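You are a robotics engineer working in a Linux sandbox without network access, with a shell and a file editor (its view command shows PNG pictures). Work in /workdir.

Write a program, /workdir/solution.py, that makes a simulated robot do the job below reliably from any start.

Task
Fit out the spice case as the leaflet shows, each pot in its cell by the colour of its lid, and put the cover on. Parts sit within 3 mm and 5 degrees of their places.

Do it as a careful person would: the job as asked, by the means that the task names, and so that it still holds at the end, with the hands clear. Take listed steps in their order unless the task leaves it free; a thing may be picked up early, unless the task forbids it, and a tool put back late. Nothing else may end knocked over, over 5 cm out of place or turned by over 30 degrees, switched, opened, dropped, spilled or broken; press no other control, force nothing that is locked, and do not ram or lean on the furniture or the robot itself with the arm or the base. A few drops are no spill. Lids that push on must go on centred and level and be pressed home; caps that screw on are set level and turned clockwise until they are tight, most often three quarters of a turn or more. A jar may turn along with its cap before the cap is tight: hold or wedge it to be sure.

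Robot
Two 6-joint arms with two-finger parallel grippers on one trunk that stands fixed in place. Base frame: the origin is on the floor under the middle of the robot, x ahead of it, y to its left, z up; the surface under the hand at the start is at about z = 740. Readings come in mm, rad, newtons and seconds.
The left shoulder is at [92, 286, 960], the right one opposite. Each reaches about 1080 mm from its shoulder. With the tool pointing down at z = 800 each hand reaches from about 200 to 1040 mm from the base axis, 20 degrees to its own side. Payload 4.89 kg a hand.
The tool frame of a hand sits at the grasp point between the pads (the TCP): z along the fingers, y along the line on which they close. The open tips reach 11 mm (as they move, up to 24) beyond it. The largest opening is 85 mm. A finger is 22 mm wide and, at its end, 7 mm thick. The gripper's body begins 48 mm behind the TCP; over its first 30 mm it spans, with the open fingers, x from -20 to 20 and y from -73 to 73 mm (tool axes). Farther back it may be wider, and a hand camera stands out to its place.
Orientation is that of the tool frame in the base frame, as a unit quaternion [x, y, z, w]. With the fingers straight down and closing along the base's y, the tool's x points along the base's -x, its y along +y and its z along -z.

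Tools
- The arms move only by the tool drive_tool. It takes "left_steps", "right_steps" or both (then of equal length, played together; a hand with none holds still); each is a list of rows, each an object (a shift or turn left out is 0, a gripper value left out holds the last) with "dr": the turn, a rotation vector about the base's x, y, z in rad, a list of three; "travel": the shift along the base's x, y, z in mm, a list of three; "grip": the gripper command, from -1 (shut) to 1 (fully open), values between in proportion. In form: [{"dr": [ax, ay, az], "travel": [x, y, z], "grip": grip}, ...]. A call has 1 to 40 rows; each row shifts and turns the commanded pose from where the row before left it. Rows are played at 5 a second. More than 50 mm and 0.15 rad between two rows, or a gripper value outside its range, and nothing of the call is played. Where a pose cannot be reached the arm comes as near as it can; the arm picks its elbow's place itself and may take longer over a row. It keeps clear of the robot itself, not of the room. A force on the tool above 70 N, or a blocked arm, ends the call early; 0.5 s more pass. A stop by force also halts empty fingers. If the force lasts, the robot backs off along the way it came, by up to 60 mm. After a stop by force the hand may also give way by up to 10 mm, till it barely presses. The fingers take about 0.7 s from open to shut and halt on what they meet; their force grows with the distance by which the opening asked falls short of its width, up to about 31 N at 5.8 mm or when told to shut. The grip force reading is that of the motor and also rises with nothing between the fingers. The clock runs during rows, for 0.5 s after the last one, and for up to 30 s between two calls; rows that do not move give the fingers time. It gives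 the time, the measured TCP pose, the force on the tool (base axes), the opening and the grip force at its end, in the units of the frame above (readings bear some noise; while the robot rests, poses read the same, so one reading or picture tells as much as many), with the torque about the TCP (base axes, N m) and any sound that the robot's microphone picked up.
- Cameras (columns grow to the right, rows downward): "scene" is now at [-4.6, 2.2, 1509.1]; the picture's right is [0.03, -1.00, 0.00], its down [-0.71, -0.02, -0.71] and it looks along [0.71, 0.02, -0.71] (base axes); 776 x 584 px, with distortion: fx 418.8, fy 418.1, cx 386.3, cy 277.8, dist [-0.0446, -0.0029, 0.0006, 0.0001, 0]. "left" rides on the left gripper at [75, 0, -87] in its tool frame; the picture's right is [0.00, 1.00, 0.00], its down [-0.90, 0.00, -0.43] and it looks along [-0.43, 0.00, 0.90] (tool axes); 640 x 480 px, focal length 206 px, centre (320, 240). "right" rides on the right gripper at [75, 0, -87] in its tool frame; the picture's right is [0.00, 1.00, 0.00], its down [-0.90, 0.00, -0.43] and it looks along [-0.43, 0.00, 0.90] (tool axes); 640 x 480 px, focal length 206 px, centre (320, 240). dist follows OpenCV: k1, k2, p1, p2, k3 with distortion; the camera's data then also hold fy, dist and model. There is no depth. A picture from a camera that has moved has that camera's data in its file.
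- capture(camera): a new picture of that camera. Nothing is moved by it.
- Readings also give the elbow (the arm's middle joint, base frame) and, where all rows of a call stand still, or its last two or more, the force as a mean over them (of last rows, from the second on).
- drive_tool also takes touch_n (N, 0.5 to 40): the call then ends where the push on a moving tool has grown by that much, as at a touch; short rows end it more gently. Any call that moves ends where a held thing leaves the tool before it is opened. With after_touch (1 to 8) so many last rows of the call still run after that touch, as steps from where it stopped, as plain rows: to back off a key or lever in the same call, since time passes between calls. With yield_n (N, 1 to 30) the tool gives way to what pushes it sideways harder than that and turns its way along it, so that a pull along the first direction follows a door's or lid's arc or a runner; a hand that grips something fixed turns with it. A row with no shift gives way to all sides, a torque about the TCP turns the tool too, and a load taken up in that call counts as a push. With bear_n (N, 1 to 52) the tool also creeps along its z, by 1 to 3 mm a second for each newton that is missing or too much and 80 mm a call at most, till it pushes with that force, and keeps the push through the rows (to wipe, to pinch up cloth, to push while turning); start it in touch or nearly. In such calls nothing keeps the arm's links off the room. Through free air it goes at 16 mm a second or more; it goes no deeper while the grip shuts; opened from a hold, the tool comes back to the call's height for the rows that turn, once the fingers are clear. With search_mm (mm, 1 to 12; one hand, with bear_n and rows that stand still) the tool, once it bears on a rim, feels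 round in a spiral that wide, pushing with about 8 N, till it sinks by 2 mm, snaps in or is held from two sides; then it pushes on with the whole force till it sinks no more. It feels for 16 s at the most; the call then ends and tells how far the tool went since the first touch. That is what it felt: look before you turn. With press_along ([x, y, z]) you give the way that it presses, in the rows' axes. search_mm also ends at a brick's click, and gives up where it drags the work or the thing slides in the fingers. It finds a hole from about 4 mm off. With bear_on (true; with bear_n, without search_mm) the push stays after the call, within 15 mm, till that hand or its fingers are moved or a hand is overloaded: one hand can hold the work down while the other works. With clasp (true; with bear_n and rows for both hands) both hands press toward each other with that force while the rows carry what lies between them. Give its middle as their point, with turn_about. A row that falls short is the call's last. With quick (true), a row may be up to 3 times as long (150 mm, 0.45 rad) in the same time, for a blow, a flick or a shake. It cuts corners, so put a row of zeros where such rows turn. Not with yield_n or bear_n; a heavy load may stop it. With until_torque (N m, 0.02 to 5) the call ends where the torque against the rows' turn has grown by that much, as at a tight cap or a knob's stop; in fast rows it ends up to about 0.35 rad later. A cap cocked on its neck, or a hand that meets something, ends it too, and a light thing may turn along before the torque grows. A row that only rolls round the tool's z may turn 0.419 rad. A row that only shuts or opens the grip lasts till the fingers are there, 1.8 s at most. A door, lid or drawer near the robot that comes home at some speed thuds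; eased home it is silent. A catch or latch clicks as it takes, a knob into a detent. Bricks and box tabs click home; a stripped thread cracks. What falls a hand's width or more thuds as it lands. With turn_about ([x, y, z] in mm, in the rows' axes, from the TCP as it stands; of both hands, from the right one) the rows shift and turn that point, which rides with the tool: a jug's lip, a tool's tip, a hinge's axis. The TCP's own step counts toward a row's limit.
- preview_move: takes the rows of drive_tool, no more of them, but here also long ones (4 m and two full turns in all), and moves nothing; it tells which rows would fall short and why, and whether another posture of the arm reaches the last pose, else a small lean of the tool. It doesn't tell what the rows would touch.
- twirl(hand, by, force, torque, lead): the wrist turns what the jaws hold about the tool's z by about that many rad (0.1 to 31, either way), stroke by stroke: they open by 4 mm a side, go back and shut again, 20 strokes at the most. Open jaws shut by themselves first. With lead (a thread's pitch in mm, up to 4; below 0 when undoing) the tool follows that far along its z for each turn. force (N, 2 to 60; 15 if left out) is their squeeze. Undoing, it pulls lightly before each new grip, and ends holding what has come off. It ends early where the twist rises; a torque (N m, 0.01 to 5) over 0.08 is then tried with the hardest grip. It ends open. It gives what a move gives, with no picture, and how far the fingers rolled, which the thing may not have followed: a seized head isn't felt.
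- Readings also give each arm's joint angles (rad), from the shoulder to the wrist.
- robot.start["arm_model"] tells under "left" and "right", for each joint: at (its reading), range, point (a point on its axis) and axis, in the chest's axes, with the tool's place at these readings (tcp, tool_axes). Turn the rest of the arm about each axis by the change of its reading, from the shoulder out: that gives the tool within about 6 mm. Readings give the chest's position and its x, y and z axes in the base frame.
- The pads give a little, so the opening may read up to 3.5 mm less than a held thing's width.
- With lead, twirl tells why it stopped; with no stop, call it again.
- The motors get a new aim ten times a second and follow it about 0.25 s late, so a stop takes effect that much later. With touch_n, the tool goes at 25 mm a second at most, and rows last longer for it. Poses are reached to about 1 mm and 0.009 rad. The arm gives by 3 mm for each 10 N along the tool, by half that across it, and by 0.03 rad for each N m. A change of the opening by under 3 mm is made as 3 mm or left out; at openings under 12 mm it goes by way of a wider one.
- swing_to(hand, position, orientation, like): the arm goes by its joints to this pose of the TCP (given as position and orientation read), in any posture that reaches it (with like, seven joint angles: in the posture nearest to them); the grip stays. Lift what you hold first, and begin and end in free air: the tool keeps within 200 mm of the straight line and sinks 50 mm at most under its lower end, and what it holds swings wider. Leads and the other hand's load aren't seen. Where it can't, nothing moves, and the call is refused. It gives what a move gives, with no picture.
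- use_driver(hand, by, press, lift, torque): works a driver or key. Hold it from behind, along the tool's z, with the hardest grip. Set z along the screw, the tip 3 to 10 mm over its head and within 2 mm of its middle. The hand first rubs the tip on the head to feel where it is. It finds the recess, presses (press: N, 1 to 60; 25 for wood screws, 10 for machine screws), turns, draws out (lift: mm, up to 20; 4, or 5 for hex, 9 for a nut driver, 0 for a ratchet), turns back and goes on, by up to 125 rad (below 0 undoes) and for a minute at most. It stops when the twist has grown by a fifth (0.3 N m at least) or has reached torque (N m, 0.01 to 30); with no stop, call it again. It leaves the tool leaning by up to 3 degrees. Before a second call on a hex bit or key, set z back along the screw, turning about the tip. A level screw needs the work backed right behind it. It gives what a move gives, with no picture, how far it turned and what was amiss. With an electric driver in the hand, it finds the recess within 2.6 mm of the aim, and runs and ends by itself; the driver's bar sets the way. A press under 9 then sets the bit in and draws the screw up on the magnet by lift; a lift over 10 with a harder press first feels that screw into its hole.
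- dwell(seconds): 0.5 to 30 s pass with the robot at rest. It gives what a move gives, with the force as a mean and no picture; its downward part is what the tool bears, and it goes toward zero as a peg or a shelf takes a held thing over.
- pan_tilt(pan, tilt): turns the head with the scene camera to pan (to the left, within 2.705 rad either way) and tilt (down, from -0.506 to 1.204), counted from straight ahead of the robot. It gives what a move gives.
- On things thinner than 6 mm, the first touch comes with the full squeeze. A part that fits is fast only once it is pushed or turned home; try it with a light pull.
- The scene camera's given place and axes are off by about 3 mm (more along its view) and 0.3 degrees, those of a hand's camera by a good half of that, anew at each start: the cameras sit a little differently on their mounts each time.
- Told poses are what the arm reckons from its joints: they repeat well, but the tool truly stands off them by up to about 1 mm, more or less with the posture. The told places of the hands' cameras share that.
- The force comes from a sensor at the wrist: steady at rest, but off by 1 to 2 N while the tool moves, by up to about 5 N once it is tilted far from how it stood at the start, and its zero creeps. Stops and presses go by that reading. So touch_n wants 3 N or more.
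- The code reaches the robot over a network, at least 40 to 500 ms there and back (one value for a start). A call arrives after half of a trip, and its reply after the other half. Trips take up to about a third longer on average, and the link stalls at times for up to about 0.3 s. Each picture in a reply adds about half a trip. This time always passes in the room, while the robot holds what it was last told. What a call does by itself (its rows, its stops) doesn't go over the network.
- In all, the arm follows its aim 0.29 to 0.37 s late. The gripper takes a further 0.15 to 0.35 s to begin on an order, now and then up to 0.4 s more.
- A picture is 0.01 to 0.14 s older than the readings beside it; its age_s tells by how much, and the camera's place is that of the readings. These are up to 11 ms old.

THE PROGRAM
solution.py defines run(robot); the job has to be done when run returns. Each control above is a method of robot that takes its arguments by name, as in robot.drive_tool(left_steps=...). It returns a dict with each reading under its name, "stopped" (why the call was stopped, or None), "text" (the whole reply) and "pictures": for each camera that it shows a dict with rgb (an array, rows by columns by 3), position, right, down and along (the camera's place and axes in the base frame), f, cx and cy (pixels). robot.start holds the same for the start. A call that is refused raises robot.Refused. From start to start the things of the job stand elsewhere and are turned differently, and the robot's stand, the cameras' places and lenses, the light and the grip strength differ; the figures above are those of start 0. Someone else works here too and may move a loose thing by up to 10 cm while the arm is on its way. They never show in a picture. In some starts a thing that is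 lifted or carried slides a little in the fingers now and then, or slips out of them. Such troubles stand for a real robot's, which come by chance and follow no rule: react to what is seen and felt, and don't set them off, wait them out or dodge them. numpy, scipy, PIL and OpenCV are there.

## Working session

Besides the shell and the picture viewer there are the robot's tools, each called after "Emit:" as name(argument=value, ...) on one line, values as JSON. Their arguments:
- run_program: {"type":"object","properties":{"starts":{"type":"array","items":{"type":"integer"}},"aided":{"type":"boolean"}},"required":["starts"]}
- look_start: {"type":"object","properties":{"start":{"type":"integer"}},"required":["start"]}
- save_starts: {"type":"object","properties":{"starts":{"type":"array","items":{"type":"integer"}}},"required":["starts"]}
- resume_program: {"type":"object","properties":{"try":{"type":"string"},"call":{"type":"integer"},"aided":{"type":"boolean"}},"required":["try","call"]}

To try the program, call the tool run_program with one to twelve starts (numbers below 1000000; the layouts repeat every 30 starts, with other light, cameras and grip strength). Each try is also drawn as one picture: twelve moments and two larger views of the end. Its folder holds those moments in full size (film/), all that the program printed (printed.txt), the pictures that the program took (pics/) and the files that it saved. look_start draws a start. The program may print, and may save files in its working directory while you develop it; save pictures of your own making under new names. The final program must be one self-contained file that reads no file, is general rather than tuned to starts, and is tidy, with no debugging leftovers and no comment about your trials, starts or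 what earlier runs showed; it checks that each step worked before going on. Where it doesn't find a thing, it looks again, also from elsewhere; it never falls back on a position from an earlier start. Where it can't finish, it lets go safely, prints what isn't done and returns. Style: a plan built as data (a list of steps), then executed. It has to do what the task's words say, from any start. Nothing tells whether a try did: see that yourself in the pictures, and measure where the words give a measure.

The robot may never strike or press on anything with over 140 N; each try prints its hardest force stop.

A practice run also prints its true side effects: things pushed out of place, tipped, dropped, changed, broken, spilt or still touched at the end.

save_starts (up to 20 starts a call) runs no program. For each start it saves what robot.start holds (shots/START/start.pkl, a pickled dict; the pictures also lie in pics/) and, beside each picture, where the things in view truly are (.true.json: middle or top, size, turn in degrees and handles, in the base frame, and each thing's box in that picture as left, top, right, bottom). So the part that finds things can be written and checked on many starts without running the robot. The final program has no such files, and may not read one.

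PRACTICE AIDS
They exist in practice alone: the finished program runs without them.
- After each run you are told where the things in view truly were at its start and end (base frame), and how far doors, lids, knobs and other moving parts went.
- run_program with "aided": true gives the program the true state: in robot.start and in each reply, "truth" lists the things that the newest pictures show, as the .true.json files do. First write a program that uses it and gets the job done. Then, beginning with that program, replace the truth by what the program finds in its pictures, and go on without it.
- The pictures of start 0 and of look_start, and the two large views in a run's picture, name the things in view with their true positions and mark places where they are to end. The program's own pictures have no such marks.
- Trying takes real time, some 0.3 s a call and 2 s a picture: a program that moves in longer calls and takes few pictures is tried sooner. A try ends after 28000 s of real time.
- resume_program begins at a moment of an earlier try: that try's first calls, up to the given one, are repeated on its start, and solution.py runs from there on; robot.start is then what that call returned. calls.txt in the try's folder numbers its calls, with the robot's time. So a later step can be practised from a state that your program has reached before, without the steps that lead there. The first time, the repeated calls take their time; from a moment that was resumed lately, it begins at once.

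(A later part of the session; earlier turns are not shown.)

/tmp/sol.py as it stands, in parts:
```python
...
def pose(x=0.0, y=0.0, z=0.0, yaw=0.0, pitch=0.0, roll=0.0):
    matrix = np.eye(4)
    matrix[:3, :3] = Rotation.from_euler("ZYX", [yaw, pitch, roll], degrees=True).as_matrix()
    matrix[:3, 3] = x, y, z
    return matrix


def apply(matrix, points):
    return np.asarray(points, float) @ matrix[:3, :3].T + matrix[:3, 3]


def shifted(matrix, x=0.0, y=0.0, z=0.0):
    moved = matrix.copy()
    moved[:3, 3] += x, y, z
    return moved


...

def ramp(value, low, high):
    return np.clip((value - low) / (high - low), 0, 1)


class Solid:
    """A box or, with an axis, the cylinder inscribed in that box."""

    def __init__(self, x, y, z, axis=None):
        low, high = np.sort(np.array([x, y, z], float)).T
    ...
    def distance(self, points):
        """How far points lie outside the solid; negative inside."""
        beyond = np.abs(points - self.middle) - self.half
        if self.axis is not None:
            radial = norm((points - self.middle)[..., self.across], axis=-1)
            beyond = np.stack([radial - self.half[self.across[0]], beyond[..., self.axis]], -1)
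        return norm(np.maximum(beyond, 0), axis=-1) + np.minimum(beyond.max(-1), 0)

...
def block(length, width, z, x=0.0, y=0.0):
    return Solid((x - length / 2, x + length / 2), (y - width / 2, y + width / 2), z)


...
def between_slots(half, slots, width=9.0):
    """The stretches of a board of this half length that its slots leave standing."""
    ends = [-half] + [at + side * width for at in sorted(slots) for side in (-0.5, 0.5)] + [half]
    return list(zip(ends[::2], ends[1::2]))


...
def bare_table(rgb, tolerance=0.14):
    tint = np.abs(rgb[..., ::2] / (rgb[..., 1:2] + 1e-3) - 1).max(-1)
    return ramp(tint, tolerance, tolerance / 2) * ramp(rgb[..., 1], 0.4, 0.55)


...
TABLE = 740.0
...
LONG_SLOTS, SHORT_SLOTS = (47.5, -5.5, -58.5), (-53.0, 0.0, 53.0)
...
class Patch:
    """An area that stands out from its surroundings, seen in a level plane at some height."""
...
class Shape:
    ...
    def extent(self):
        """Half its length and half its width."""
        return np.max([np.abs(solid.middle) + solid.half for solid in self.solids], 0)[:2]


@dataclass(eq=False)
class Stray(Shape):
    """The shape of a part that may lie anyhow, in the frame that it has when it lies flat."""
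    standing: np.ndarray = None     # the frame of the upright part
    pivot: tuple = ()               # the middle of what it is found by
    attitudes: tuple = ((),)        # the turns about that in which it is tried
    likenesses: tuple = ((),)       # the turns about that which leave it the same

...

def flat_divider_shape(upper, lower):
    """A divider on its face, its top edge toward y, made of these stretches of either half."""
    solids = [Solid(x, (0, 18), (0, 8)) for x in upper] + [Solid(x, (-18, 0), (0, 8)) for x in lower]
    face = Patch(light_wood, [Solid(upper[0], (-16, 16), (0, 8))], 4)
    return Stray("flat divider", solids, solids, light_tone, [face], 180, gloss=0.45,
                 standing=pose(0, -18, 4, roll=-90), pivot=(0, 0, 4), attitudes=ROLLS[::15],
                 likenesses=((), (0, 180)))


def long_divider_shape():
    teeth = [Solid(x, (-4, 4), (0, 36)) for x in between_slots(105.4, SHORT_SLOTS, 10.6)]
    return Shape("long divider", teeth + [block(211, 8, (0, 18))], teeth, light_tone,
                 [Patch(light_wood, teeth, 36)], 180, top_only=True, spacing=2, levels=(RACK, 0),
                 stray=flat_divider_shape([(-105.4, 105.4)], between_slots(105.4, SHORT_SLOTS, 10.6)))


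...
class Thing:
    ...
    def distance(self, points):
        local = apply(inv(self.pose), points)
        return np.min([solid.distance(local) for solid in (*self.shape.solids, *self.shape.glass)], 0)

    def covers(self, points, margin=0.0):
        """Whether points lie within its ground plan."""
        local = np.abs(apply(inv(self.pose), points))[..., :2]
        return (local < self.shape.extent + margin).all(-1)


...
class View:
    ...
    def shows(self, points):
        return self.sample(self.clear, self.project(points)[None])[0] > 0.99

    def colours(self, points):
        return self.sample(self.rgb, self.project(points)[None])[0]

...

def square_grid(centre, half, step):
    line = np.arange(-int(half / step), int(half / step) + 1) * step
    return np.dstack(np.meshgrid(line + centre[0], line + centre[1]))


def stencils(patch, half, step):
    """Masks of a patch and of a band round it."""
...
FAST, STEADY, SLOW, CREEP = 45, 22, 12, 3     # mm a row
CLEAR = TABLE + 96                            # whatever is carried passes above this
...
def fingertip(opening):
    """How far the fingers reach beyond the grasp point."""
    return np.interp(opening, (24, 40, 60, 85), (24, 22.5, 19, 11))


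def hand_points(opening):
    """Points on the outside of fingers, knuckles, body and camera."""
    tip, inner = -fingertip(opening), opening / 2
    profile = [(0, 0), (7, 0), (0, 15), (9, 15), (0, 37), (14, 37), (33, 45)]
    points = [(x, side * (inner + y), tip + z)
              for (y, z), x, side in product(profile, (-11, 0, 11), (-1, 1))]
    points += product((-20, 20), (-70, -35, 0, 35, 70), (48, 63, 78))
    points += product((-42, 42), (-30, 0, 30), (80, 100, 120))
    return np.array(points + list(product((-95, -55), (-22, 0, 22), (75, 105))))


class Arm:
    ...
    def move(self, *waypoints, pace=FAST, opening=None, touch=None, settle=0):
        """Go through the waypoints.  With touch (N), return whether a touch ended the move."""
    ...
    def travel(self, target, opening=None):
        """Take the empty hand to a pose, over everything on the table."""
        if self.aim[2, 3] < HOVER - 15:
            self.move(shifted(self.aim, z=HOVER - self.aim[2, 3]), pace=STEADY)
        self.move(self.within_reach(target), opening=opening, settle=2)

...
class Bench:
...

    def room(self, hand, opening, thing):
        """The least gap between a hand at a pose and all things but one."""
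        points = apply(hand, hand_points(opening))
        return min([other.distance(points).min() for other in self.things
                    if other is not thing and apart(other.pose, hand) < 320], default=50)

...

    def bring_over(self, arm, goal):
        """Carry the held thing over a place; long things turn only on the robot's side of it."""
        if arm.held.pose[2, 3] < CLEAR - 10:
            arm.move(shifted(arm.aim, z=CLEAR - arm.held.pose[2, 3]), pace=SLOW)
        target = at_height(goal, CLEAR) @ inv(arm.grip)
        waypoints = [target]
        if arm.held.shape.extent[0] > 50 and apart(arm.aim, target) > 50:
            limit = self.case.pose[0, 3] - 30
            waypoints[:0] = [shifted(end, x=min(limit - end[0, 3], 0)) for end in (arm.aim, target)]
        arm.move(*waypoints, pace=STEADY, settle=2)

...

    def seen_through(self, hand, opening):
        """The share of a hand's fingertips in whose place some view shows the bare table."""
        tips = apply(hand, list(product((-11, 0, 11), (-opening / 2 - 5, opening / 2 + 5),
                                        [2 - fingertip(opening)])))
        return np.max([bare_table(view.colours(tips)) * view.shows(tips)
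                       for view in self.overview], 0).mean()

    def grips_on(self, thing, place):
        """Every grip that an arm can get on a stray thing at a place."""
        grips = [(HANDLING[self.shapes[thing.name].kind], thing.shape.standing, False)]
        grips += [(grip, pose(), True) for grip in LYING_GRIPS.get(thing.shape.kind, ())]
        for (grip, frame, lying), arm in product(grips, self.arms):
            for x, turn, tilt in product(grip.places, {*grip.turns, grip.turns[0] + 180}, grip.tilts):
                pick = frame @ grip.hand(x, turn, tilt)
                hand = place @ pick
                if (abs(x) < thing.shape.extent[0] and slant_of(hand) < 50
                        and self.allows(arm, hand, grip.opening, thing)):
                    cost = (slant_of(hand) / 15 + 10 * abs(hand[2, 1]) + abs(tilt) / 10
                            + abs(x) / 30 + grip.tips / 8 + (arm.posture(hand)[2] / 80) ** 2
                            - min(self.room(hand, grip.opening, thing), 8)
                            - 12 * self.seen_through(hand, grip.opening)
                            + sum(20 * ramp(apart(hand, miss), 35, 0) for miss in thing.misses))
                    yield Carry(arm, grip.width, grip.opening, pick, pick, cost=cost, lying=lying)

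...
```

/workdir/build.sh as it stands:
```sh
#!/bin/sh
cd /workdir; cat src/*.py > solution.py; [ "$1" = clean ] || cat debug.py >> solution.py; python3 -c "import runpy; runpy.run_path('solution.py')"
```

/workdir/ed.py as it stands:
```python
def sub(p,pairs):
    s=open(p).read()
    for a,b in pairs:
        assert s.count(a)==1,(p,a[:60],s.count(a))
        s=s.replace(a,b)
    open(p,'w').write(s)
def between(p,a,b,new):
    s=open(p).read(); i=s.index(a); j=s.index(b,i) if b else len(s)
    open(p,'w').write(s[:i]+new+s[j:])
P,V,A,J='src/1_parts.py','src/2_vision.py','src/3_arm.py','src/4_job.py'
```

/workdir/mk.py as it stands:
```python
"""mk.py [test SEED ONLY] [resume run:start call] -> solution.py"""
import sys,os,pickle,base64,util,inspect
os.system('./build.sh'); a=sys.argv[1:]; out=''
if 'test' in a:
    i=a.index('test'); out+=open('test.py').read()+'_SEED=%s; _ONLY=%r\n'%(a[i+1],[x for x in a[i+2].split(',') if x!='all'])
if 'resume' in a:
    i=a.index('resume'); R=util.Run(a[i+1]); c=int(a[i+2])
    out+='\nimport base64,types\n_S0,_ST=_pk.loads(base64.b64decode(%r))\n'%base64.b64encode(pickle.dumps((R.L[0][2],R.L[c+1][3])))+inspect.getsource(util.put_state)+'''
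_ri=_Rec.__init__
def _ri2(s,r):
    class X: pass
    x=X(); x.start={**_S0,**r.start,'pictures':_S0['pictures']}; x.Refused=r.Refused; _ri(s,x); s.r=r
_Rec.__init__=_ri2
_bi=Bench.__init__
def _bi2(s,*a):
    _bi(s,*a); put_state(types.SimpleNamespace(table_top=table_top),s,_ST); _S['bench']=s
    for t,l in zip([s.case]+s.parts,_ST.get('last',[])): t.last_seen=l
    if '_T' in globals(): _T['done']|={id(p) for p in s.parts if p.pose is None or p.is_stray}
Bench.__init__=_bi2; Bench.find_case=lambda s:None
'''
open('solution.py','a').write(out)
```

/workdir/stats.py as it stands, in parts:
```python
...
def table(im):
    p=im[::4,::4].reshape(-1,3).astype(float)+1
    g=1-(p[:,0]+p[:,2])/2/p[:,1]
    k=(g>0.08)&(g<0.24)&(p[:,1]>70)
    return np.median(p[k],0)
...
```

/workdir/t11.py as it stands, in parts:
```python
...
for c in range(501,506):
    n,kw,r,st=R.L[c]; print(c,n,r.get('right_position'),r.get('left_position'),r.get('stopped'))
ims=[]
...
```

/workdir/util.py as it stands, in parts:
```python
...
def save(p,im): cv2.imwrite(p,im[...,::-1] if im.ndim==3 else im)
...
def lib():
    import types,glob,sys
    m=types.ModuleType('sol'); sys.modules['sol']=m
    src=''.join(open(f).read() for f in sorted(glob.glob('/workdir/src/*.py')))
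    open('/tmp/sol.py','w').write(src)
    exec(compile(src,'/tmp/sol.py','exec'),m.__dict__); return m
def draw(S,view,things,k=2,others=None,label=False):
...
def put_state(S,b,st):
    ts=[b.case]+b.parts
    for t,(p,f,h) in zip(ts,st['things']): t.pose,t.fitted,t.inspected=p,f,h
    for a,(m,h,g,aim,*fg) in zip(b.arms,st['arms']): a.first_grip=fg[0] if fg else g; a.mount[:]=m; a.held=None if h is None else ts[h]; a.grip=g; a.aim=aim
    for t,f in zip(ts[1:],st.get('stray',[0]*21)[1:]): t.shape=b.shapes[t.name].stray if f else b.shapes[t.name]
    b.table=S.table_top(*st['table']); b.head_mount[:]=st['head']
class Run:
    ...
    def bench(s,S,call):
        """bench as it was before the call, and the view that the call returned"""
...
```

View /tmp/m.png

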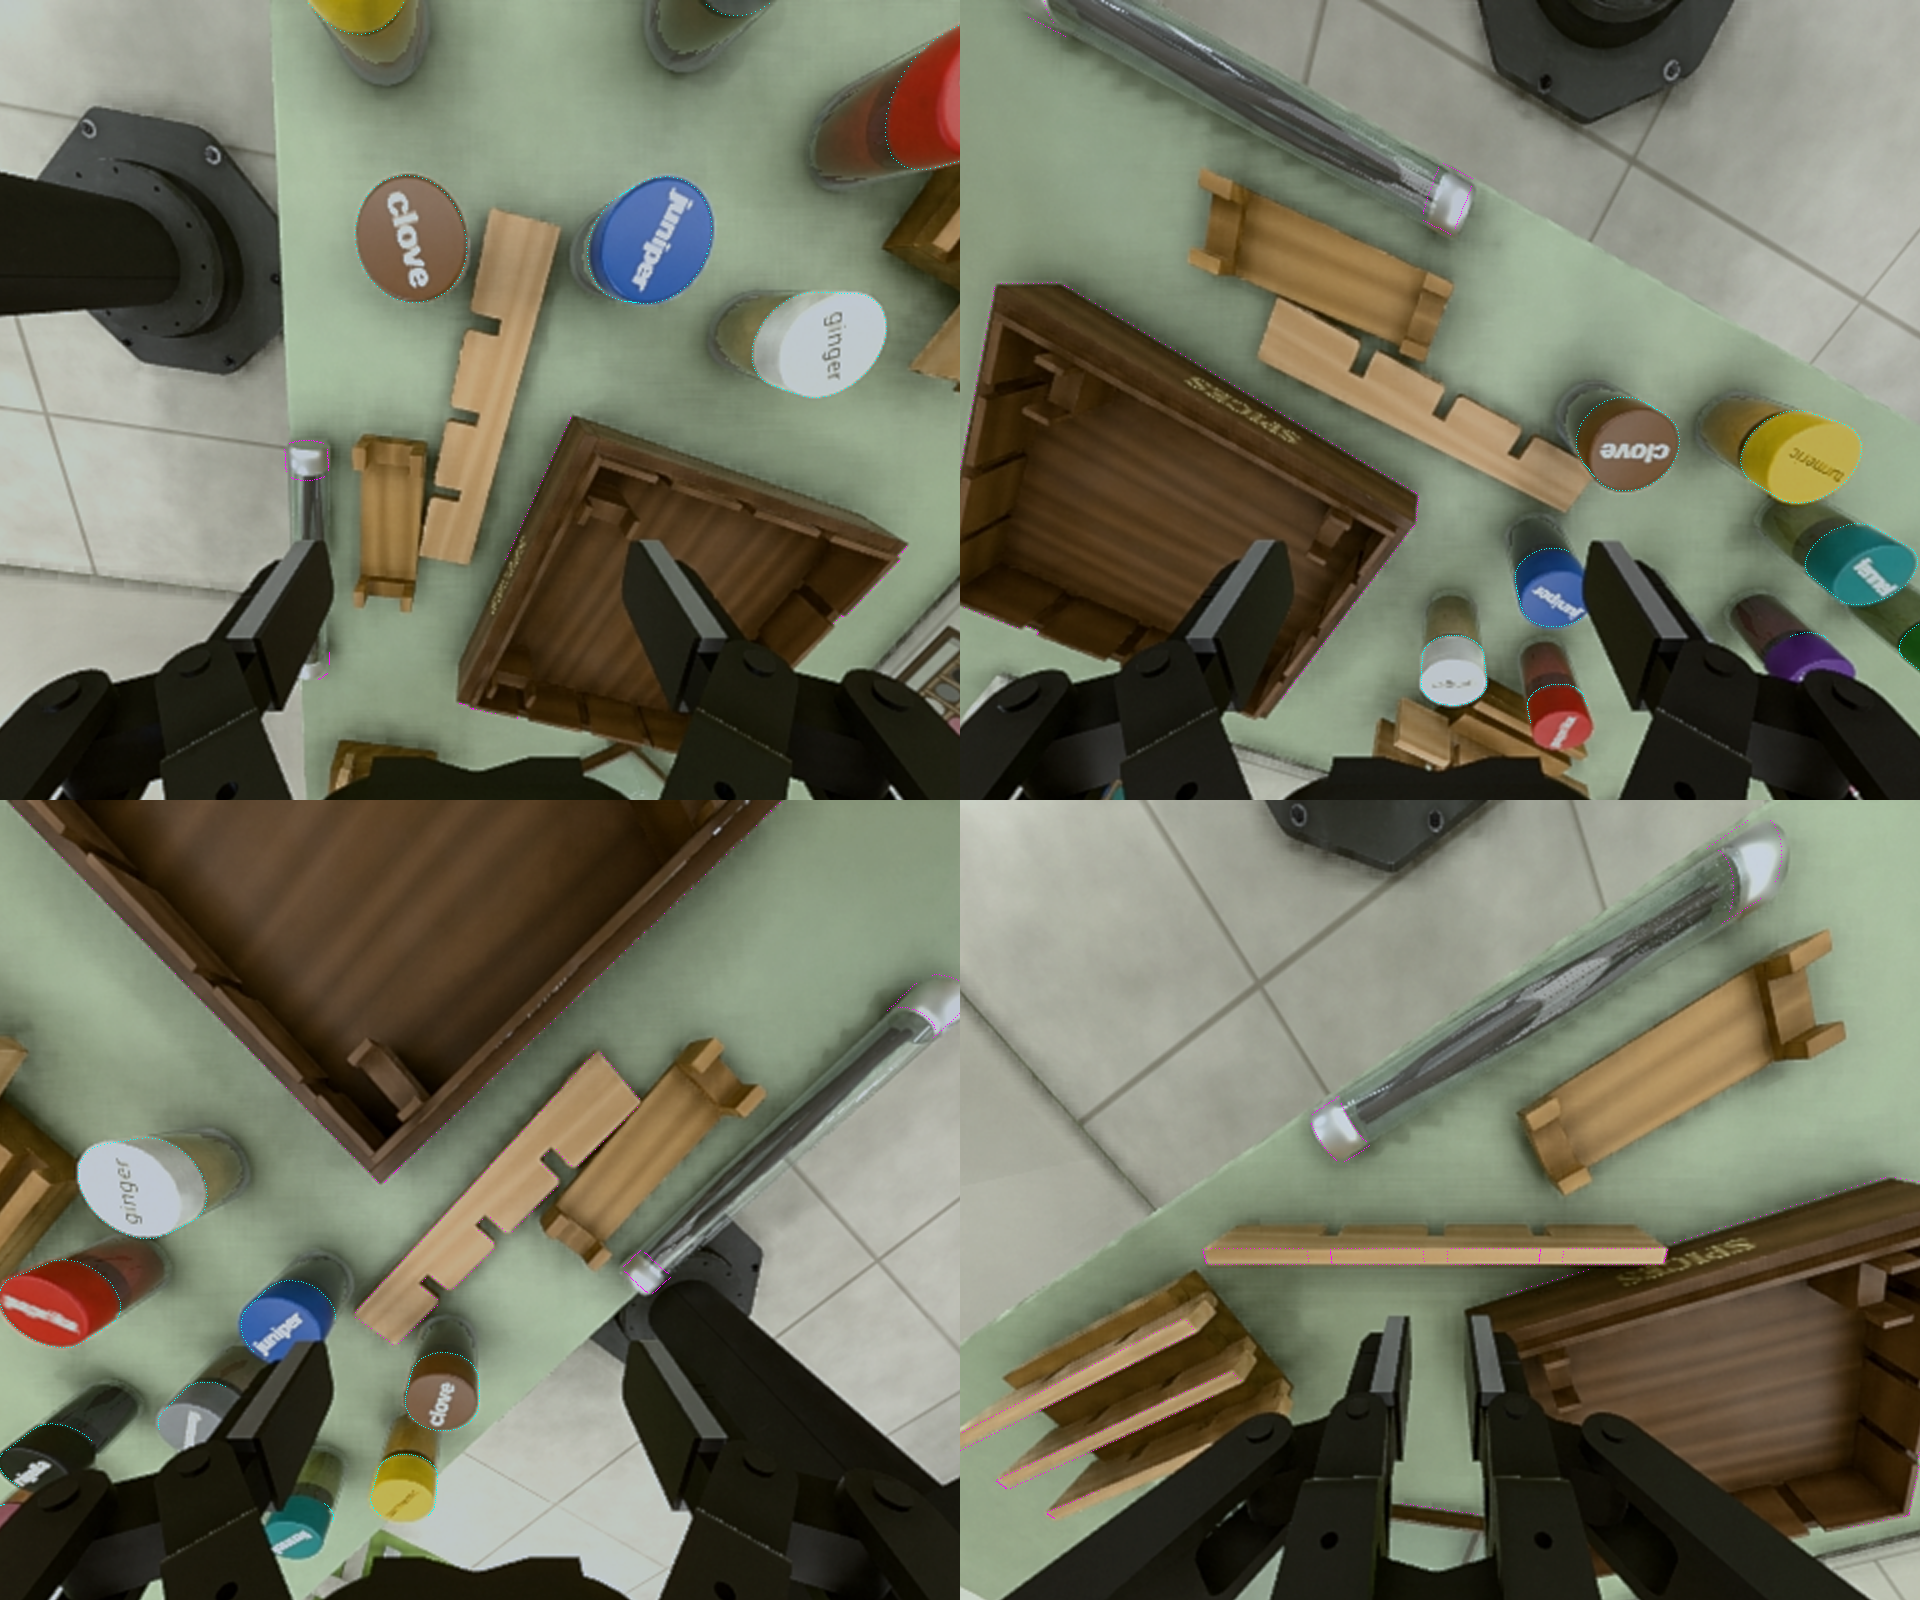

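```bash
cd /workdir && python3 - <<'E'
from ed import *
sub(P,[("""def flat_divider_shape(upper, lower):""","""def flat_divider_shape(upper, lower):"""),
("""    face = Patch(light_wood, [Solid(upper[0], (-16, 16), (0, 8))], 4)""","""    face = Patch(light_wood, [block(2 * np.max(upper), 32, (0, 8))], 4)"""),
("""    teeth = [Solid(x, (-4, 4), (0, 36)) for x in between_slots(105.4, SHORT_SLOTS, 10.6)]
""","""    stretches = between_slots(105.4, SHORT_SLOTS, 10.6)
    teeth = [Solid(x, (-4, 4), (0, 36)) for x in stretches]
"""),
("""stray=flat_divider_shape([(-105.4, 105.4)], between_slots(105.4, SHORT_SLOTS, 10.6)))""","""stray=flat_divider_shape(stretches, [(-105.4, 105.4)]))""")])
import util,numpy as np
R=util.Run('18:14')
for c in range(367,376):
    e=R.L[c]; r=e[2]; print(c,e[0],round(r['clock'],1),np.round(r['right_position']),r['right_grip_width'],[l for l in r['text'].split('\n') if 'heard' in l], [(t.get('centre'),t.get('tilt')) for t in r.get('truth') or [] if 'cardam' in t['name']])
print(R.L[370][3]['table'])
E
grep -n 'c36[5-9]\|c37[0-2]' runs/018_start14/printed.txt | cut -c1-200; ls runs/018_start14/film; sed -n '368,375p' runs/018_start14/calls.txt | cut -c1-200
```

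```text
207:[c365 p101 t773]   case change (-0.07 0.04 0.04 | -0.00 -0.0 0.0) sup 0.97 True
208:[c365 p101 t773]   seat yellow pot True (-0.47 -0.00 1.94 | -0.00 -0.3 0.0) sup 0.83 looks 1
209:[c365 p101 t773] STEP green pot (79.50 74.00 8.00 | 0.00 0.0 0.0)
210:[c365 p101 t773]   pick right cost 0.4 (0.00 0.00 65.15 | 0.00 0.0 0.0) 45 135
211:[c367 p102 t777]   confirm green pot (577.75 306.84 739.72 | 45.00 -0.0 0.0) moved (0.53 -0.28 0.42 | -0.00 -0.0 0.0) [0.73]
212:[c370 p102 t784]   picked True 42.1 32.5
213:[c371 p102 t786] TEXT ['stopped in row 8 (right hand): the held thing left the tool; the commanded pose is now the measured one']
214:[c371 p102 t786]   ! carry_out the green pot slipped out of the fingers sup 0.93
216:[c372 p102 t792] TEXT ['heard: thud']
00_0s.png
01_41s.png
02_84s.png
03_165s.png
04_264s.png
05_417s.png
06_653s.png
07_805s.png
08_927s.png
09_1056s.png
10_1183s.png
11_1341s.png
368 779.3 s drive_tool
369 781.9 s drive_tool
370 784.1 s drive_tool
371 786.4 s drive_tool
372 791.7 s drive_tool
373 795.4 s drive_tool
374 795.8 s capture
375 798.5 s drive_toolTraceback (most recent call last):
  File "<stdin>", line 12, in <module>
KeyError: 'clock'
```

```bash
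cd /workdir && python3 - <<'E'
import util,numpy as np
R=util.Run('18:14')
for c in range(370,374):
    e=R.L[c]; r=e[2]; print(c,e[0],r.get('clock'),np.round(r['right_position']),r['right_grip_width'],len(e[1].get('right_steps',[])))
print(R.L[370][3]['table'])
E
grep -h 'left the tool' runs/0*/printed.txt | cut -c1-80; git -C /workdir status 2>/dev/null | head -1; grep -n "stretches" src/1_parts.py
```

```text
370 drive_tool 784.1 [578. 306. 805.] 42.1 1
371 drive_tool 786.4 [578. 305. 883.] 13.3 9
372 drive_tool 791.7 [ 329. -503. 1000.] 0.0 21
373 drive_tool 795.4 [ 329. -504. 1000.] 0.0 0
(array([927.13, -43.93]), np.float64(1285.0), np.float64(740.0), np.float64(89.99999999999999))
[c611 p166 t1302] TEXT ['stopped in row 5 (left hand): the held thing left the t
[c163 p51 t414] TEXT ['stopped in row 6 (right hand): the held thing left the to
[c223 p70 t567] TEXT ['stopped in row 18 (right hand): the held thing left the t
[c561 p234 t1800] TEXT ['stopped in row 7 (left hand): the held thing left the t
[c312 p80 t625] TEXT ['stopped in row 5 (left hand): the held thing left the too
[c332 p90 t691] TEXT ['stopped in row 5 (right hand): the held thing left the to
[c371 p102 t786] TEXT ['stopped in row 8 (right hand): the held thing left the t
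[c59 p21 t169] TEXT ['stopped in row 7 (right hand): the held thing left the too
[c308 p89 t596] TEXT ['stopped in row 5 (right hand): the held thing left the to
173:    """The stretches of a board of this half length that its slots leave standing."""
311:    """A divider on its face, its top edge toward y, made of these stretches of either half."""
320:    stretches = between_slots(105.4, SHORT_SLOTS, 10.6)
321:    teeth = [Solid(x, (-4, 4), (0, 36)) for x in stretches]
324:                 stray=flat_divider_shape(stretches, [(-105.4, 105.4)]))
```

```bash
cd /workdir && python3 - <<'E'
from ed import *
sub(P,[("""        return np.max([np.abs(solid.middle) + solid.half for solid in self.solids], 0)[:2]
""","""        return np.max([np.abs(solid.middle) + solid.half for solid in self.solids], 0)[:2]

    @property
    def halo(self):
        \"\"\"Points a little way out, all round its foot.\"\"\"
        plan = square_grid((0, 0), self.extent[0] + 12, 4).reshape(-1, 2)
        gap = np.min([solid.distance(np.insert(plan, 2, solid.middle[2], 1))
                      for solid in (*self.solids, *self.glass)], 0)
        return np.insert(plan[(gap > 4) & (gap <= 8)], 2, -3, 1)
"""),
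("""def ramp(value, low, high):
    return np.clip((value - low) / (high - low), 0, 1)
""","""def ramp(value, low, high):
    return np.clip((value - low) / (high - low), 0, 1)


def square_grid(centre, half, step):
    line = np.arange(-int(half / step), int(half / step) + 1) * step
    return np.dstack(np.meshgrid(line + centre[0], line + centre[1]))
""")])
sub(V,[("""def square_grid(centre, half, step):
    line = np.arange(-int(half / step), int(half / step) + 1) * step
    return np.dstack(np.meshgrid(line + centre[0], line + centre[1]))


""","")])
sub(J,[("""    def bring_over(self, arm, goal):
        \"\"\"Carry the held thing over a place; long things turn only on the robot's side of it.\"\"\"
        if arm.held.pose[2, 3] < CLEAR - 10:
            arm.move(shifted(arm.aim, z=CLEAR - arm.held.pose[2, 3]), pace=SLOW)
""","""    def way_up(self, thing):
        \"\"\"The shifts that raise a thing to the height of travel.  From the table's edge it is
        drawn in as soon as there is room.\"\"\"
        def is_clear(shift, step):
            ahead = halo[(halo - thing.pose[:3, 3]) @ step > 0] + shift + step
            return (all(other.distance(ahead).min() > 0 for other in self.things if other is not thing)
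                    and (ahead[0, 2] > TABLE + 50 or self.seen_through(ahead) > 0.9))

        halo, shift = apply(thing.pose, thing.shape.halo), np.zeros(3)
        for rise in np.linspace(0, CLEAR - thing.pose[2, 3], 10)[1:]:
            shift = np.array([*shift[:2], rise])
            yield shift
            for _ in range(6):
                steps = (step for step in ((9, 0, 0), (7, 7, 0), (7, -7, 0)) if is_clear(shift, step))
                at_edge = not self.table.covers(halo + shift - (50, 0, 0)).all()
                for step in islice(steps, int(at_edge and shift[0] < 70)):
                    shift = shift + step
                    yield shift

    def bring_over(self, arm, goal):
        \"\"\"Carry the held thing over a place; long things turn only on the robot's side of it.\"\"\"
        if arm.held.pose[2, 3] < CLEAR - 10:
            arm.move(*(shifted(arm.aim, *shift) for shift in self.way_up(arm.held)), pace=SLOW)
"""),
("""    def seen_through(self, hand, opening):
        \"\"\"The share of a hand's fingertips in whose place some view shows the bare table.\"\"\"
        tips = apply(hand, list(product((-11, 0, 11), (-opening / 2 - 5, opening / 2 + 5),
                                        [2 - fingertip(opening)])))
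        return np.max([bare_table(view.colours(tips)) * view.shows(tips)
                       for view in self.overview], 0).mean()

""",""),
("""    def room(self, hand, opening, thing):""","""    def seen_through(self, points):
        \"\"\"The share of some points behind which a view of the survey shows the bare table.\"\"\"
        return np.max([bare_table(view.colours(points)) * view.shows(points)
                       for view in self.overview], 0).mean()

    def room(self, hand, opening, thing):"""),
("""self.seen_through(hand, grip.opening)""","""self.seen_through(apply(hand, tip_points(grip.opening)))""")])
sub(A,[("""def hand_points(opening):""","""def tip_points(opening):
    return list(product((-11, 0, 11), (-opening / 2 - 5, opening / 2 + 5), [2 - fingertip(opening)]))


def hand_points(opening):""")])
E
cat t19.py; cat > t20.py <<'E'
import util,sys,numpy as np,time
S=util.lib()
for a in sys.argv[1:]:
    R=util.Run(a); cs=[c for c in R.pic if R.L[c][1]['camera']=='scene']; c=cs[1] if len(cs)>1 else cs[0]
    ps=[k for k in R.pic if k<=c][-7:]
    views=[R.bench(S,k)[2] for k in ps]; b=R.bench(S,c+1)[0]; b.overview=views
    edge=b.table.pose[0,3]-min(b.table.shape.extent); out=[]; t0=time.time()
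    for t in b.parts:
        if t.pose is None: continue
        w=np.array(list(b.way_up(t))); d=S.apply(t.pose,t.shape.halo)[:,0].min()+6-edge
        if d<50: out.append('%s edge%.0f:%s'%(t.name[:7],d,[int(w[w[:,2]<=z+1e-6][-1,0]) for z in (12,35,55,100)]))
    print(a,'%.1fs'%(time.time()-t0),' '.join(out))
E
python3 t20.py 18:3 18:5 18:11 18:14 16:7 16:9
```

```text
import util,sys,numpy as np,time
from util import _p
S=util.lib()
def at(rn,c):
    R=util.Run(rn); b,_,_=R.bench(S,c+1); last=max(k for k in R.pic if k<=c and R.L[k][1]['camera']=='scene')
    b.overview=[R.bench(S,k)[2] for k in [k for k in R.pic if k<=last][-7:]]; return R,b
if __name__=='__main__':
  for a in sys.argv[1:]:
    rn,c=a.rsplit(':',1); R,b=at(rn,int(c))
    for p in b.parts:
        if p.is_stray and p.pose is not None:
            t=time.time(); c=b.plan_rescue(p); print(a,p.name,_p(p.pose))
            if c: print('    ',c.arm.side,_p(c.pick),'%.1f'%c.cost,c.lying,_p(c.spot),'%.1fs'%(time.time()-t))
            else: h=b.hindrance(p); print('    hindrance',h.name,_p(h.pose))
18:3 0.3s yellow  edge42:[18, 18, 18, 18] tube edge16:[9, 9, 48, 48]
18:5 0.1s yellow  edge46:[14, 14, 14, 14] teal po edge47:[14, 14, 14, 14]
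18:11 0.2s yellow  edge46:[16, 16, 16, 16] brown p edge50:[9, 9, 9, 9]
18:14 0.1s yellow  edge48:[9, 9, 9, 9] green p edge-2:[52, 59, 59, 59] brown p edge42:[18, 18, 18, 18]
16:7 0.1s yellow  edge43:[14, 14, 14, 14] tube edge49:[9, 9, 9, 9]
16:9 0.1s teal po edge35:[27, 27, 27, 27] brown p edge49:[9, 9, 9, 9] tube edge45:[18, 18, 18, 18]
```

```bash
cd /workdir && python3 mk.py test 1 all
```

```text
(no output)
```

Emit:
run_program(starts=[12,13], aided=true)

```text
start 12: the program ran to its end; ended at 564 s after 185 calls; force stops 0; side effects: none; picture: runs/019_start12/film.png
truly, at the start (base frame, mm): spice case middle [669.0, -181.0, 766.0], turned 0.0 degrees; long divider middle [679.0, 170.0, 776.0], turned -91.0 degrees; long divider middle [711.0, 170.0, 776.0], turned -91.0 degrees; long divider middle [743.0, 170.0, 776.0], turned -91.0 degrees; short divider middle [414.0, -484.0, 776.0], turned -89.0 degrees; short divider middle [446.0, -483.0, 776.0], turned -89.0 degrees; short divider middle [478.0, -483.0, 776.0], turned -89.0 degrees; paprika pot middle [605.0, 107.0, 773.0], turned -69.0 degrees; saffron pot middle [616.0, 335.0, 773.0], turned -73.0 degrees; turmeric pot middle [435.0, 92.0, 773.0], turned 37.0 degrees; cardamom pot middle [416.0, 252.0, 773.0], turned -48.0 degrees; fennel pot middle [423.0, 174.0, 773.0], turned -105.0 degrees; juniper pot middle [507.0, 38.0, 773.0], turned -85.0 degrees; sumac pot middle [506.0, 219.0, 773.0], turned -37.0 degrees; mace pot middle [527.0, 316.0, 773.0], turned -167.0 degrees; clove pot middle [437.0, 2.0, 773.0], turned -8.0 degrees
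truly, at the end (base frame, mm): spice case middle [669.0, -181.0, 766.0], turned 0.0 degrees; long divider middle [576.0, 5.0, 758.0], turned -179.0 degrees; long divider middle [711.0, 170.0, 776.0], turned -91.0 degrees; long divider middle [743.0, 170.0, 776.0], turned -91.0 degrees; short divider middle [414.0, -484.0, 776.0], turned -89.0 degrees; short divider middle [446.0, -483.0, 776.0], turned -89.0 degrees; short divider middle [478.0, -483.0, 776.0], turned -89.0 degrees; paprika pot middle [605.0, 107.0, 773.0], turned -69.0 degrees; saffron pot middle [616.0, 335.0, 773.0], turned -73.0 degrees; turmeric pot middle [435.0, 92.0, 773.0], turned 37.0 degrees; cardamom pot middle [416.0, 252.0, 773.0], turned -48.0 degrees; fennel pot middle [423.0, 174.0, 773.0], turned -105.0 degrees; juniper pot middle [507.0, 38.0, 773.0], turned -85.0 degrees; sumac pot middle [506.0, 219.0, 773.0], turned -37.0 degrees; mace pot middle [527.0, 316.0, 773.0], turned -167.0 degrees; clove pot middle [391.0, 13.0, 761.0], turned -98.0 degrees

start 13: the program ran to its end; ended at 580 s after 170 calls; force stops 0; side effects: none; picture: runs/019_start13/film.png
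truly, at the start (base frame, mm): spice case middle [651.0, -161.0, 766.0], turned -94.0 degrees; long divider middle [741.0, 142.0, 776.0], turned -82.0 degrees; long divider middle [773.0, 147.0, 776.0], turned -82.0 degrees; long divider middle [805.0, 151.0, 776.0], turned -82.0 degrees; short divider middle [472.0, -492.0, 776.0], turned -86.0 degrees; short divider middle [504.0, -489.0, 776.0], turned -86.0 degrees; short divider middle [536.0, -487.0, 776.0], turned -86.0 degrees; paprika pot middle [660.0, 116.0, 773.0], turned -96.0 degrees; saffron pot middle [758.0, 315.0, 773.0], turned -168.0 degrees; turmeric pot middle [494.0, 95.0, 773.0], turned -73.0 degrees; cardamom pot middle [472.0, 322.0, 773.0], turned -130.0 degrees; fennel pot middle [474.0, 191.0, 773.0], turned -95.0 degrees; juniper pot middle [559.0, 21.0, 773.0], turned -96.0 degrees; sumac pot middle [560.0, 187.0, 773.0], turned -73.0 degrees; mace pot middle [621.0, 279.0, 773.0], turned 170.0 degrees; clove pot middle [485.0, 17.0, 773.0], turned 106.0 degrees
truly, at the end (base frame, mm): spice case middle [651.0, -161.0, 766.0], turned -94.0 degrees; long divider middle [753.0, 144.0, 775.0], turned -82.0 degrees; long divider middle [775.0, 147.0, 776.0], turned -82.0 degrees; long divider middle [804.0, 151.0, 776.0], turned -82.0 degrees; short divider middle [472.0, -492.0, 776.0], turned -86.0 degrees; short divider middle [504.0, -489.0, 776.0], turned -86.0 degrees; short divider middle [536.0, -487.0, 776.0], turned -86.0 degrees; paprika pot middle [660.0, 116.0, 773.0], turned -96.0 degrees; saffron pot middle [758.0, 315.0, 773.0], turned -168.0 degrees; turmeric pot middle [494.0, 95.0, 773.0], turned -73.0 degrees; cardamom pot middle [472.0, 322.0, 773.0], turned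 -130.0 degrees; fennel pot middle [474.0, 191.0, 773.0], turned -95.0 degrees; juniper pot middle [559.0, 21.0, 773.0], turned -96.0 degrees; sumac pot middle [560.0, 187.0, 773.0], turned -73.0 degrees; mace pot middle [621.0, 279.0, 773.0], turned 170.0 degrees; clove pot middle [485.0, 17.0, 773.0], turned 106.0 degrees
```

```bash
cd /workdir && for s in 12 13; do echo == $s; tail -n +28 runs/019_start$s/printed.txt | grep -v '\]      [a-z]\|^ *$\|case change' | cut -c1-190 | head -70; done
```

```text
== 12
[c41 p19 t113] STEP long divider (0.00 47.50 8.00 | 0.00 0.0 0.0)
[c45 p21 t121]   confirm long divider (678.46 170.08 757.09 | 89.50 0.0 -0.0) moved (-0.36 -0.02 0.76 | 0.07 0.0 0.0) [0.37, 0.13]
[c45 p21 t121]   pick right cost 2.8 (0.00 0.00 38.00 | 0.00 0.0 0.0) 0 0
[c48 p22 t131]   confirm long divider (679.46 169.79 756.93 | 89.23 0.0 -0.0) moved (-0.28 -1.00 -0.17 | -0.27 0.0 0.0) [0.61]
[c51 p22 t137]   picked True 8.0 22.0
[c53 p22 t145] TEXT test drop at (669.59 -135.32 835.83 | 0.11 -0.0 0.1)
[c53 p22 t145]   ! carry_out test drop sup 0.88
Trouble with the long divider: test drop.
[c56 p23 t152]       TRUTH long divider [ 650. -149.  772.] 180.0 tilt 90
[c75 p32 t207] STRAYS long divider [742. 170.]  []
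[c75 p32 t207] strays long divider [742. 170.]  []
[c75 p32 t207] strays long divider [ 739. -153.] 0.58 (650.72 -131.44 769.10 | 179.87 -11.0 -88.6) [0.58, 0.55, 0.44, 0.44]
[c82 p35 t247] STRAYS long divider [ 650. -150.] 0.68 (650.47 -131.33 768.81 | 179.79 -10.6 -89.6) [0.67, 0.67, 0.66, 0.66]
[c82 p35 t247] survey cpu 49.3
[c82 p35 t247]     FALLEN long divider (649.69 -149.35 765.00 | 179.79 -10.6 0.4) None
[c82 p35 t247] STEP long divider (0.00 47.50 8.00 | 0.00 0.0 0.0)
[c82 p35 t247]   pick left cost -8.3 (0.00 0.00 12.88 | 180.00 0.0 0.0) 0.0 0.0
[c85 p36 t264]   confirm long divider (649.66 -149.28 766.22 | -179.91 -10.6 0.7) moved (0.26 -0.06 1.19 | 0.29 -0.0 0.4) [0.11]
[c88 p36 t272]   picked True 35.5 21.6
[c89 p36 t274] TEXT hand over
[c90 p36 t277] TEXT test drop at (548.38 -5.98 880.93 | -179.93 0.5 45.0)
[c90 p36 t277]   ! hand_over test drop sup 0.92
[c90 p36 t277]   ! carry_out test drop sup 0.92
Trouble with the long divider: test drop.
[c93 p37 t286]       TRUTH long divider [576.   5. 758.] -179.0 tilt 0
[c112 p46 t337] STRAYS long divider [548.  -6.] 0.28 (576.81 4.30 772.91 | 0.62 -0.0 -177.1) [0.28, 0.28, 0.28, 0.28]
[c112 p46 t337] survey cpu 24.2
[c112 p46 t337]     FALLEN long divider (576.85 1.21 754.73 | 0.62 -0.0 -87.1) None
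[c112 p46 t337] STEP long divider (0.00 47.50 8.00 | 0.00 0.0 0.0)
[c112 p46 t337]   pick right cost 0.0 (0.00 0.00 65.15 | 0.00 0.0 0.0) 30 15
[c114 p47 t349]   confirm brown pot (437.01 0.60 739.63 | 30.00 -0.0 -0.0) moved (-1.39 -0.57 1.43 | 0.00 -0.0 -0.0) [0.42]
[c117 p47 t356]   picked True 42.5 21.5
[c117 p47 t356]   set down (778.87 -16.76 740.00 | 15.00 0.0 0.0)
[c118 p47 t359] TEXT test drop at (453.23 7.39 836.13 | 30.27 -0.2 -0.3)
[c118 p47 t359]   ! set_down test drop sup 0.69
[c118 p47 t359]   ! carry_out test drop sup 0.69
Trouble with the long divider: test drop.
[c121 p48 t366]       TRUTH clove pot [391.  13. 761.] -98.0 tilt 90
[c140 p57 t419] STRAYS long divider [577.   1.] 0.29 (576.00 6.87 738.30 | -179.07 0.0 -3.4) [0.28, 0.15, 0.11]
[c146 p60 t444] STRAYS brown pot [453.   7.] 0.43 (425.92 9.93 764.08 | 0.29 83.5 -175.4) [0.42, 0.4, 0.38, 0.29]
[c152 p63 t462] STRAYS brown pot [396.  12.] 0.50 (425.70 9.59 761.13 | -2.54 86.5 -177.5) [0.5, 0.49]
[c152 p63 t462] survey cpu 28.5
[c152 p63 t462]     FALLEN brown pot (392.94 12.50 740.00 | 174.92 0.0 0.0) None
[c152 p63 t462] STEP long divider (0.00 47.50 8.00 | 0.00 0.0 0.0)
[c156 p65 t472]   ! confirm the long divider is not where it was sup 0.22
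[c156 p65 t472]   ! carry_out the long divider is not where it was sup 0.22
Trouble with the long divider: the long divider is not where it was.
[c178 p75 t534] STRAYS long divider [576.   6.] 0.28 (576.34 6.08 738.43 | -179.07 0.2 -1.3) [0.28, 0.16, 0.14, 0.12]
[c184 p78 t558] STRAYS brown pot [393.  13.] 0.52 (425.33 9.74 756.88 | 54.48 89.3 -120.4) [0.51, 0.51, 0.48, 0.48]
[c184 p78 t558] survey cpu 25.7
[c184 p78 t558]     FALLEN brown pot (392.47 12.68 740.00 | 174.88 0.0 0.0) None
SKIPPED long divider
Not done: long divider, long divider, long divider, short divider, short divider, short divider, red pot, orange pot, yellow pot, green pot, teal pot, blue pot, purple pot, pink pot, brown p
[c185 p78 t564] END real 537 cpu 158
== 13
[c35 p16 t84] STEP long divider (0.00 47.50 8.00 | 0.00 0.0 0.0)
[c39 p18 t108]   confirm long divider (740.70 142.38 758.41 | 98.16 -0.0 0.0) moved (-0.50 -0.65 -0.43 | -0.17 -0.0 0.0) [0.45, 0.12]
[c39 p18 t108]   pick left cost 3.9 (0.00 0.00 38.00 | 0.00 0.0 0.0) 180 0
[c41 p19 t114]   confirm long divider (741.04 142.39 757.59 | -81.84 -0.0 0.0) moved (0.03 0.33 -0.82 | 0.00 -0.0 0.0) [0.64]
[c44 p19 t121]   picked True 7.9 24.6
[c45 p19 t124] TEXT test drop at (739.90 142.32 836.39 | -81.89 -0.2 -0.2)
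[c45 p19 t124]   ! carry_out test drop sup 0.96
Trouble with the long divider: test drop.
[c48 p20 t132]       TRUTH long divider [753. 144. 775.] -82.0 tilt 72
[c67 p29 t191] STRAYS long divider [740. 142.] 0.60 (735.51 141.61 768.47 | -81.71 0.2 -70.2) [0.6, 0.59, 0.38, 0.36]
[c67 p29 t191] survey cpu 27.3
[c67 p29 t191]     FALLEN long divider (753.61 144.24 770.82 | -81.71 0.2 19.8) None
[c67 p29 t191] STEP long divider (0.00 47.50 8.00 | 0.00 0.0 0.0)
[c71 p31 t206]   ! confirm the long divider is not where it was sup 0.62
[c71 p31 t206]   ! carry_out the long divider is not where it was sup 0.62
Trouble with the long divider: the long divider is not where it was.
[c93 p41 t271] STRAYS long divider [777. 148.] 0.60 (735.38 141.82 769.04 | -81.65 0.0 -71.1) [0.59, 0.57, 0.38, 0.38]
[c99 p44 t296] STRAYS long divider [754. 144.]  []
[c99 p44 t296] strays long divider [754. 144.]  []
[c99 p44 t296] strays long divider [ 784. -139.]  []
[c99 p44 t296] survey cpu 54.0
[c99 p44 t296]     FALLEN long divider (753.51 144.48 771.07 | -81.65 0.0 18.9) None
[c99 p44 t296] STEP long divider (0.00 47.50 8.00 | 0.00 0.0 0.0)
[c103 p46 t334]   ! confirm the long divider is not where it was sup 0.05
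[c103 p46 t334]   ! carry_out the long divider is not where it was sup 0.05
Trouble with the long divider: the long divider is not where it was.
[c125 p56 t399] STRAYS long divider [754. 144.] 0.51 (735.47 141.49 768.42 | -81.64 0.2 -70.3) [0.51, 0.33, 0.25, 0.16]
[c131 p59 t424] STRAYS long divider [776. 148.] 0.50 (769.78 146.89 759.01 | -81.66 -0.0 -13.3) [0.5, 0.49, 0.49, 0.47]
[c131 p59 t424] survey cpu 30.7
[c131 p59 t424]     FALLEN long divider (753.57 144.14 770.73 | -81.64 0.2 19.7) None
[c131 p59 t424]     FALLEN long divider (777.73 148.06 775.61 | -81.66 -0.0 76.7) None
[c131 p59 t424] STEP long divider (0.00 47.50 8.00 | 0.00 0.0 0.0)
[c135 p61 t438]   ! confirm the long divider is not where it was sup 0.37
[c135 p61 t438]   ! carry_out the long divider is not where it was sup 0.37
Trouble with the long divider: the long divider is not where it was.
[c157 p71 t501] STRAYS long divider [754. 144.] 0.51 (735.51 141.65 768.34 | -81.68 0.1 -69.5) [0.51, 0.33, 0.25, 0.2]
[c163 p74 t526] STRAYS long divider [778. 148.] 0.51 (770.12 146.83 758.61 | -81.68 -0.1 -12.8) [0.48, 0.45, 0.32, 0.2]
[c169 p77 t551] STRAYS long divider [803. 152.] 0.21 (809.34 116.35 793.66 | -82.05 0.4 -176.5) [0.13, 0.13, 0.11]
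[c169 p77 t551] strays long divider [803. 152.] 0.13 (804.86 151.99 761.20 | 98.47 -0.1 -5.1) [0.13, 0.13, 0.12, 0.12]
[c169 p77 t551] strays long divider [ 784. -139.] 0.13 (805.20 152.09 761.31 | 98.43 -0.1 -5.7) [0.13, 0.13, 0.13, 0.13]
[c169 p77 t551] survey cpu 51.9
[c169 p77 t551]     FALLEN long divider (753.58 144.28 770.88 | -81.68 0.1 20.5) None
[c169 p77 t551]     FALLEN long divider (777.91 147.99 775.28 | -81.68 -0.1 77.2) None
[c169 p77 t551]     FALLEN long divider (806.47 116.07 775.45 | -82.05 0.4 -86.5) None
SKIPPED long divider
Not done: long divider, long divider, long divider, short divider, short divider, short divider, red pot, orange pot, yellow pot, green pot, teal pot, blue pot, purple pot, pink pot, brown p
[c170 p77 t580] END real 565 cpu 191
```

```bash
cd /workdir && rm -f /tmp/m.png; python3 - <<'E'
import util,numpy as np,cv2
S=util.lib(); ims=[]
for rn,cs in (('19:13',(63,65,67)),('19:12',(108,110,156))):
    R=util.Run(rn); row=[]
    for c in cs:
        b,arm,v=R.bench(S,c); util.put_state(S,b,R.L[{'19:13':68,'19:12':153}[rn]][3])
        row.append(cv2.resize(util.draw(S,v,b.things,k=2)[:760,200:1080],None,fx=.7,fy=.7,interpolation=cv2.INTER_AREA))
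    ims.append(np.hstack(row))
util.save('/tmp/m.png',np.vstack(ims))
E
```

```text
(no output)
```

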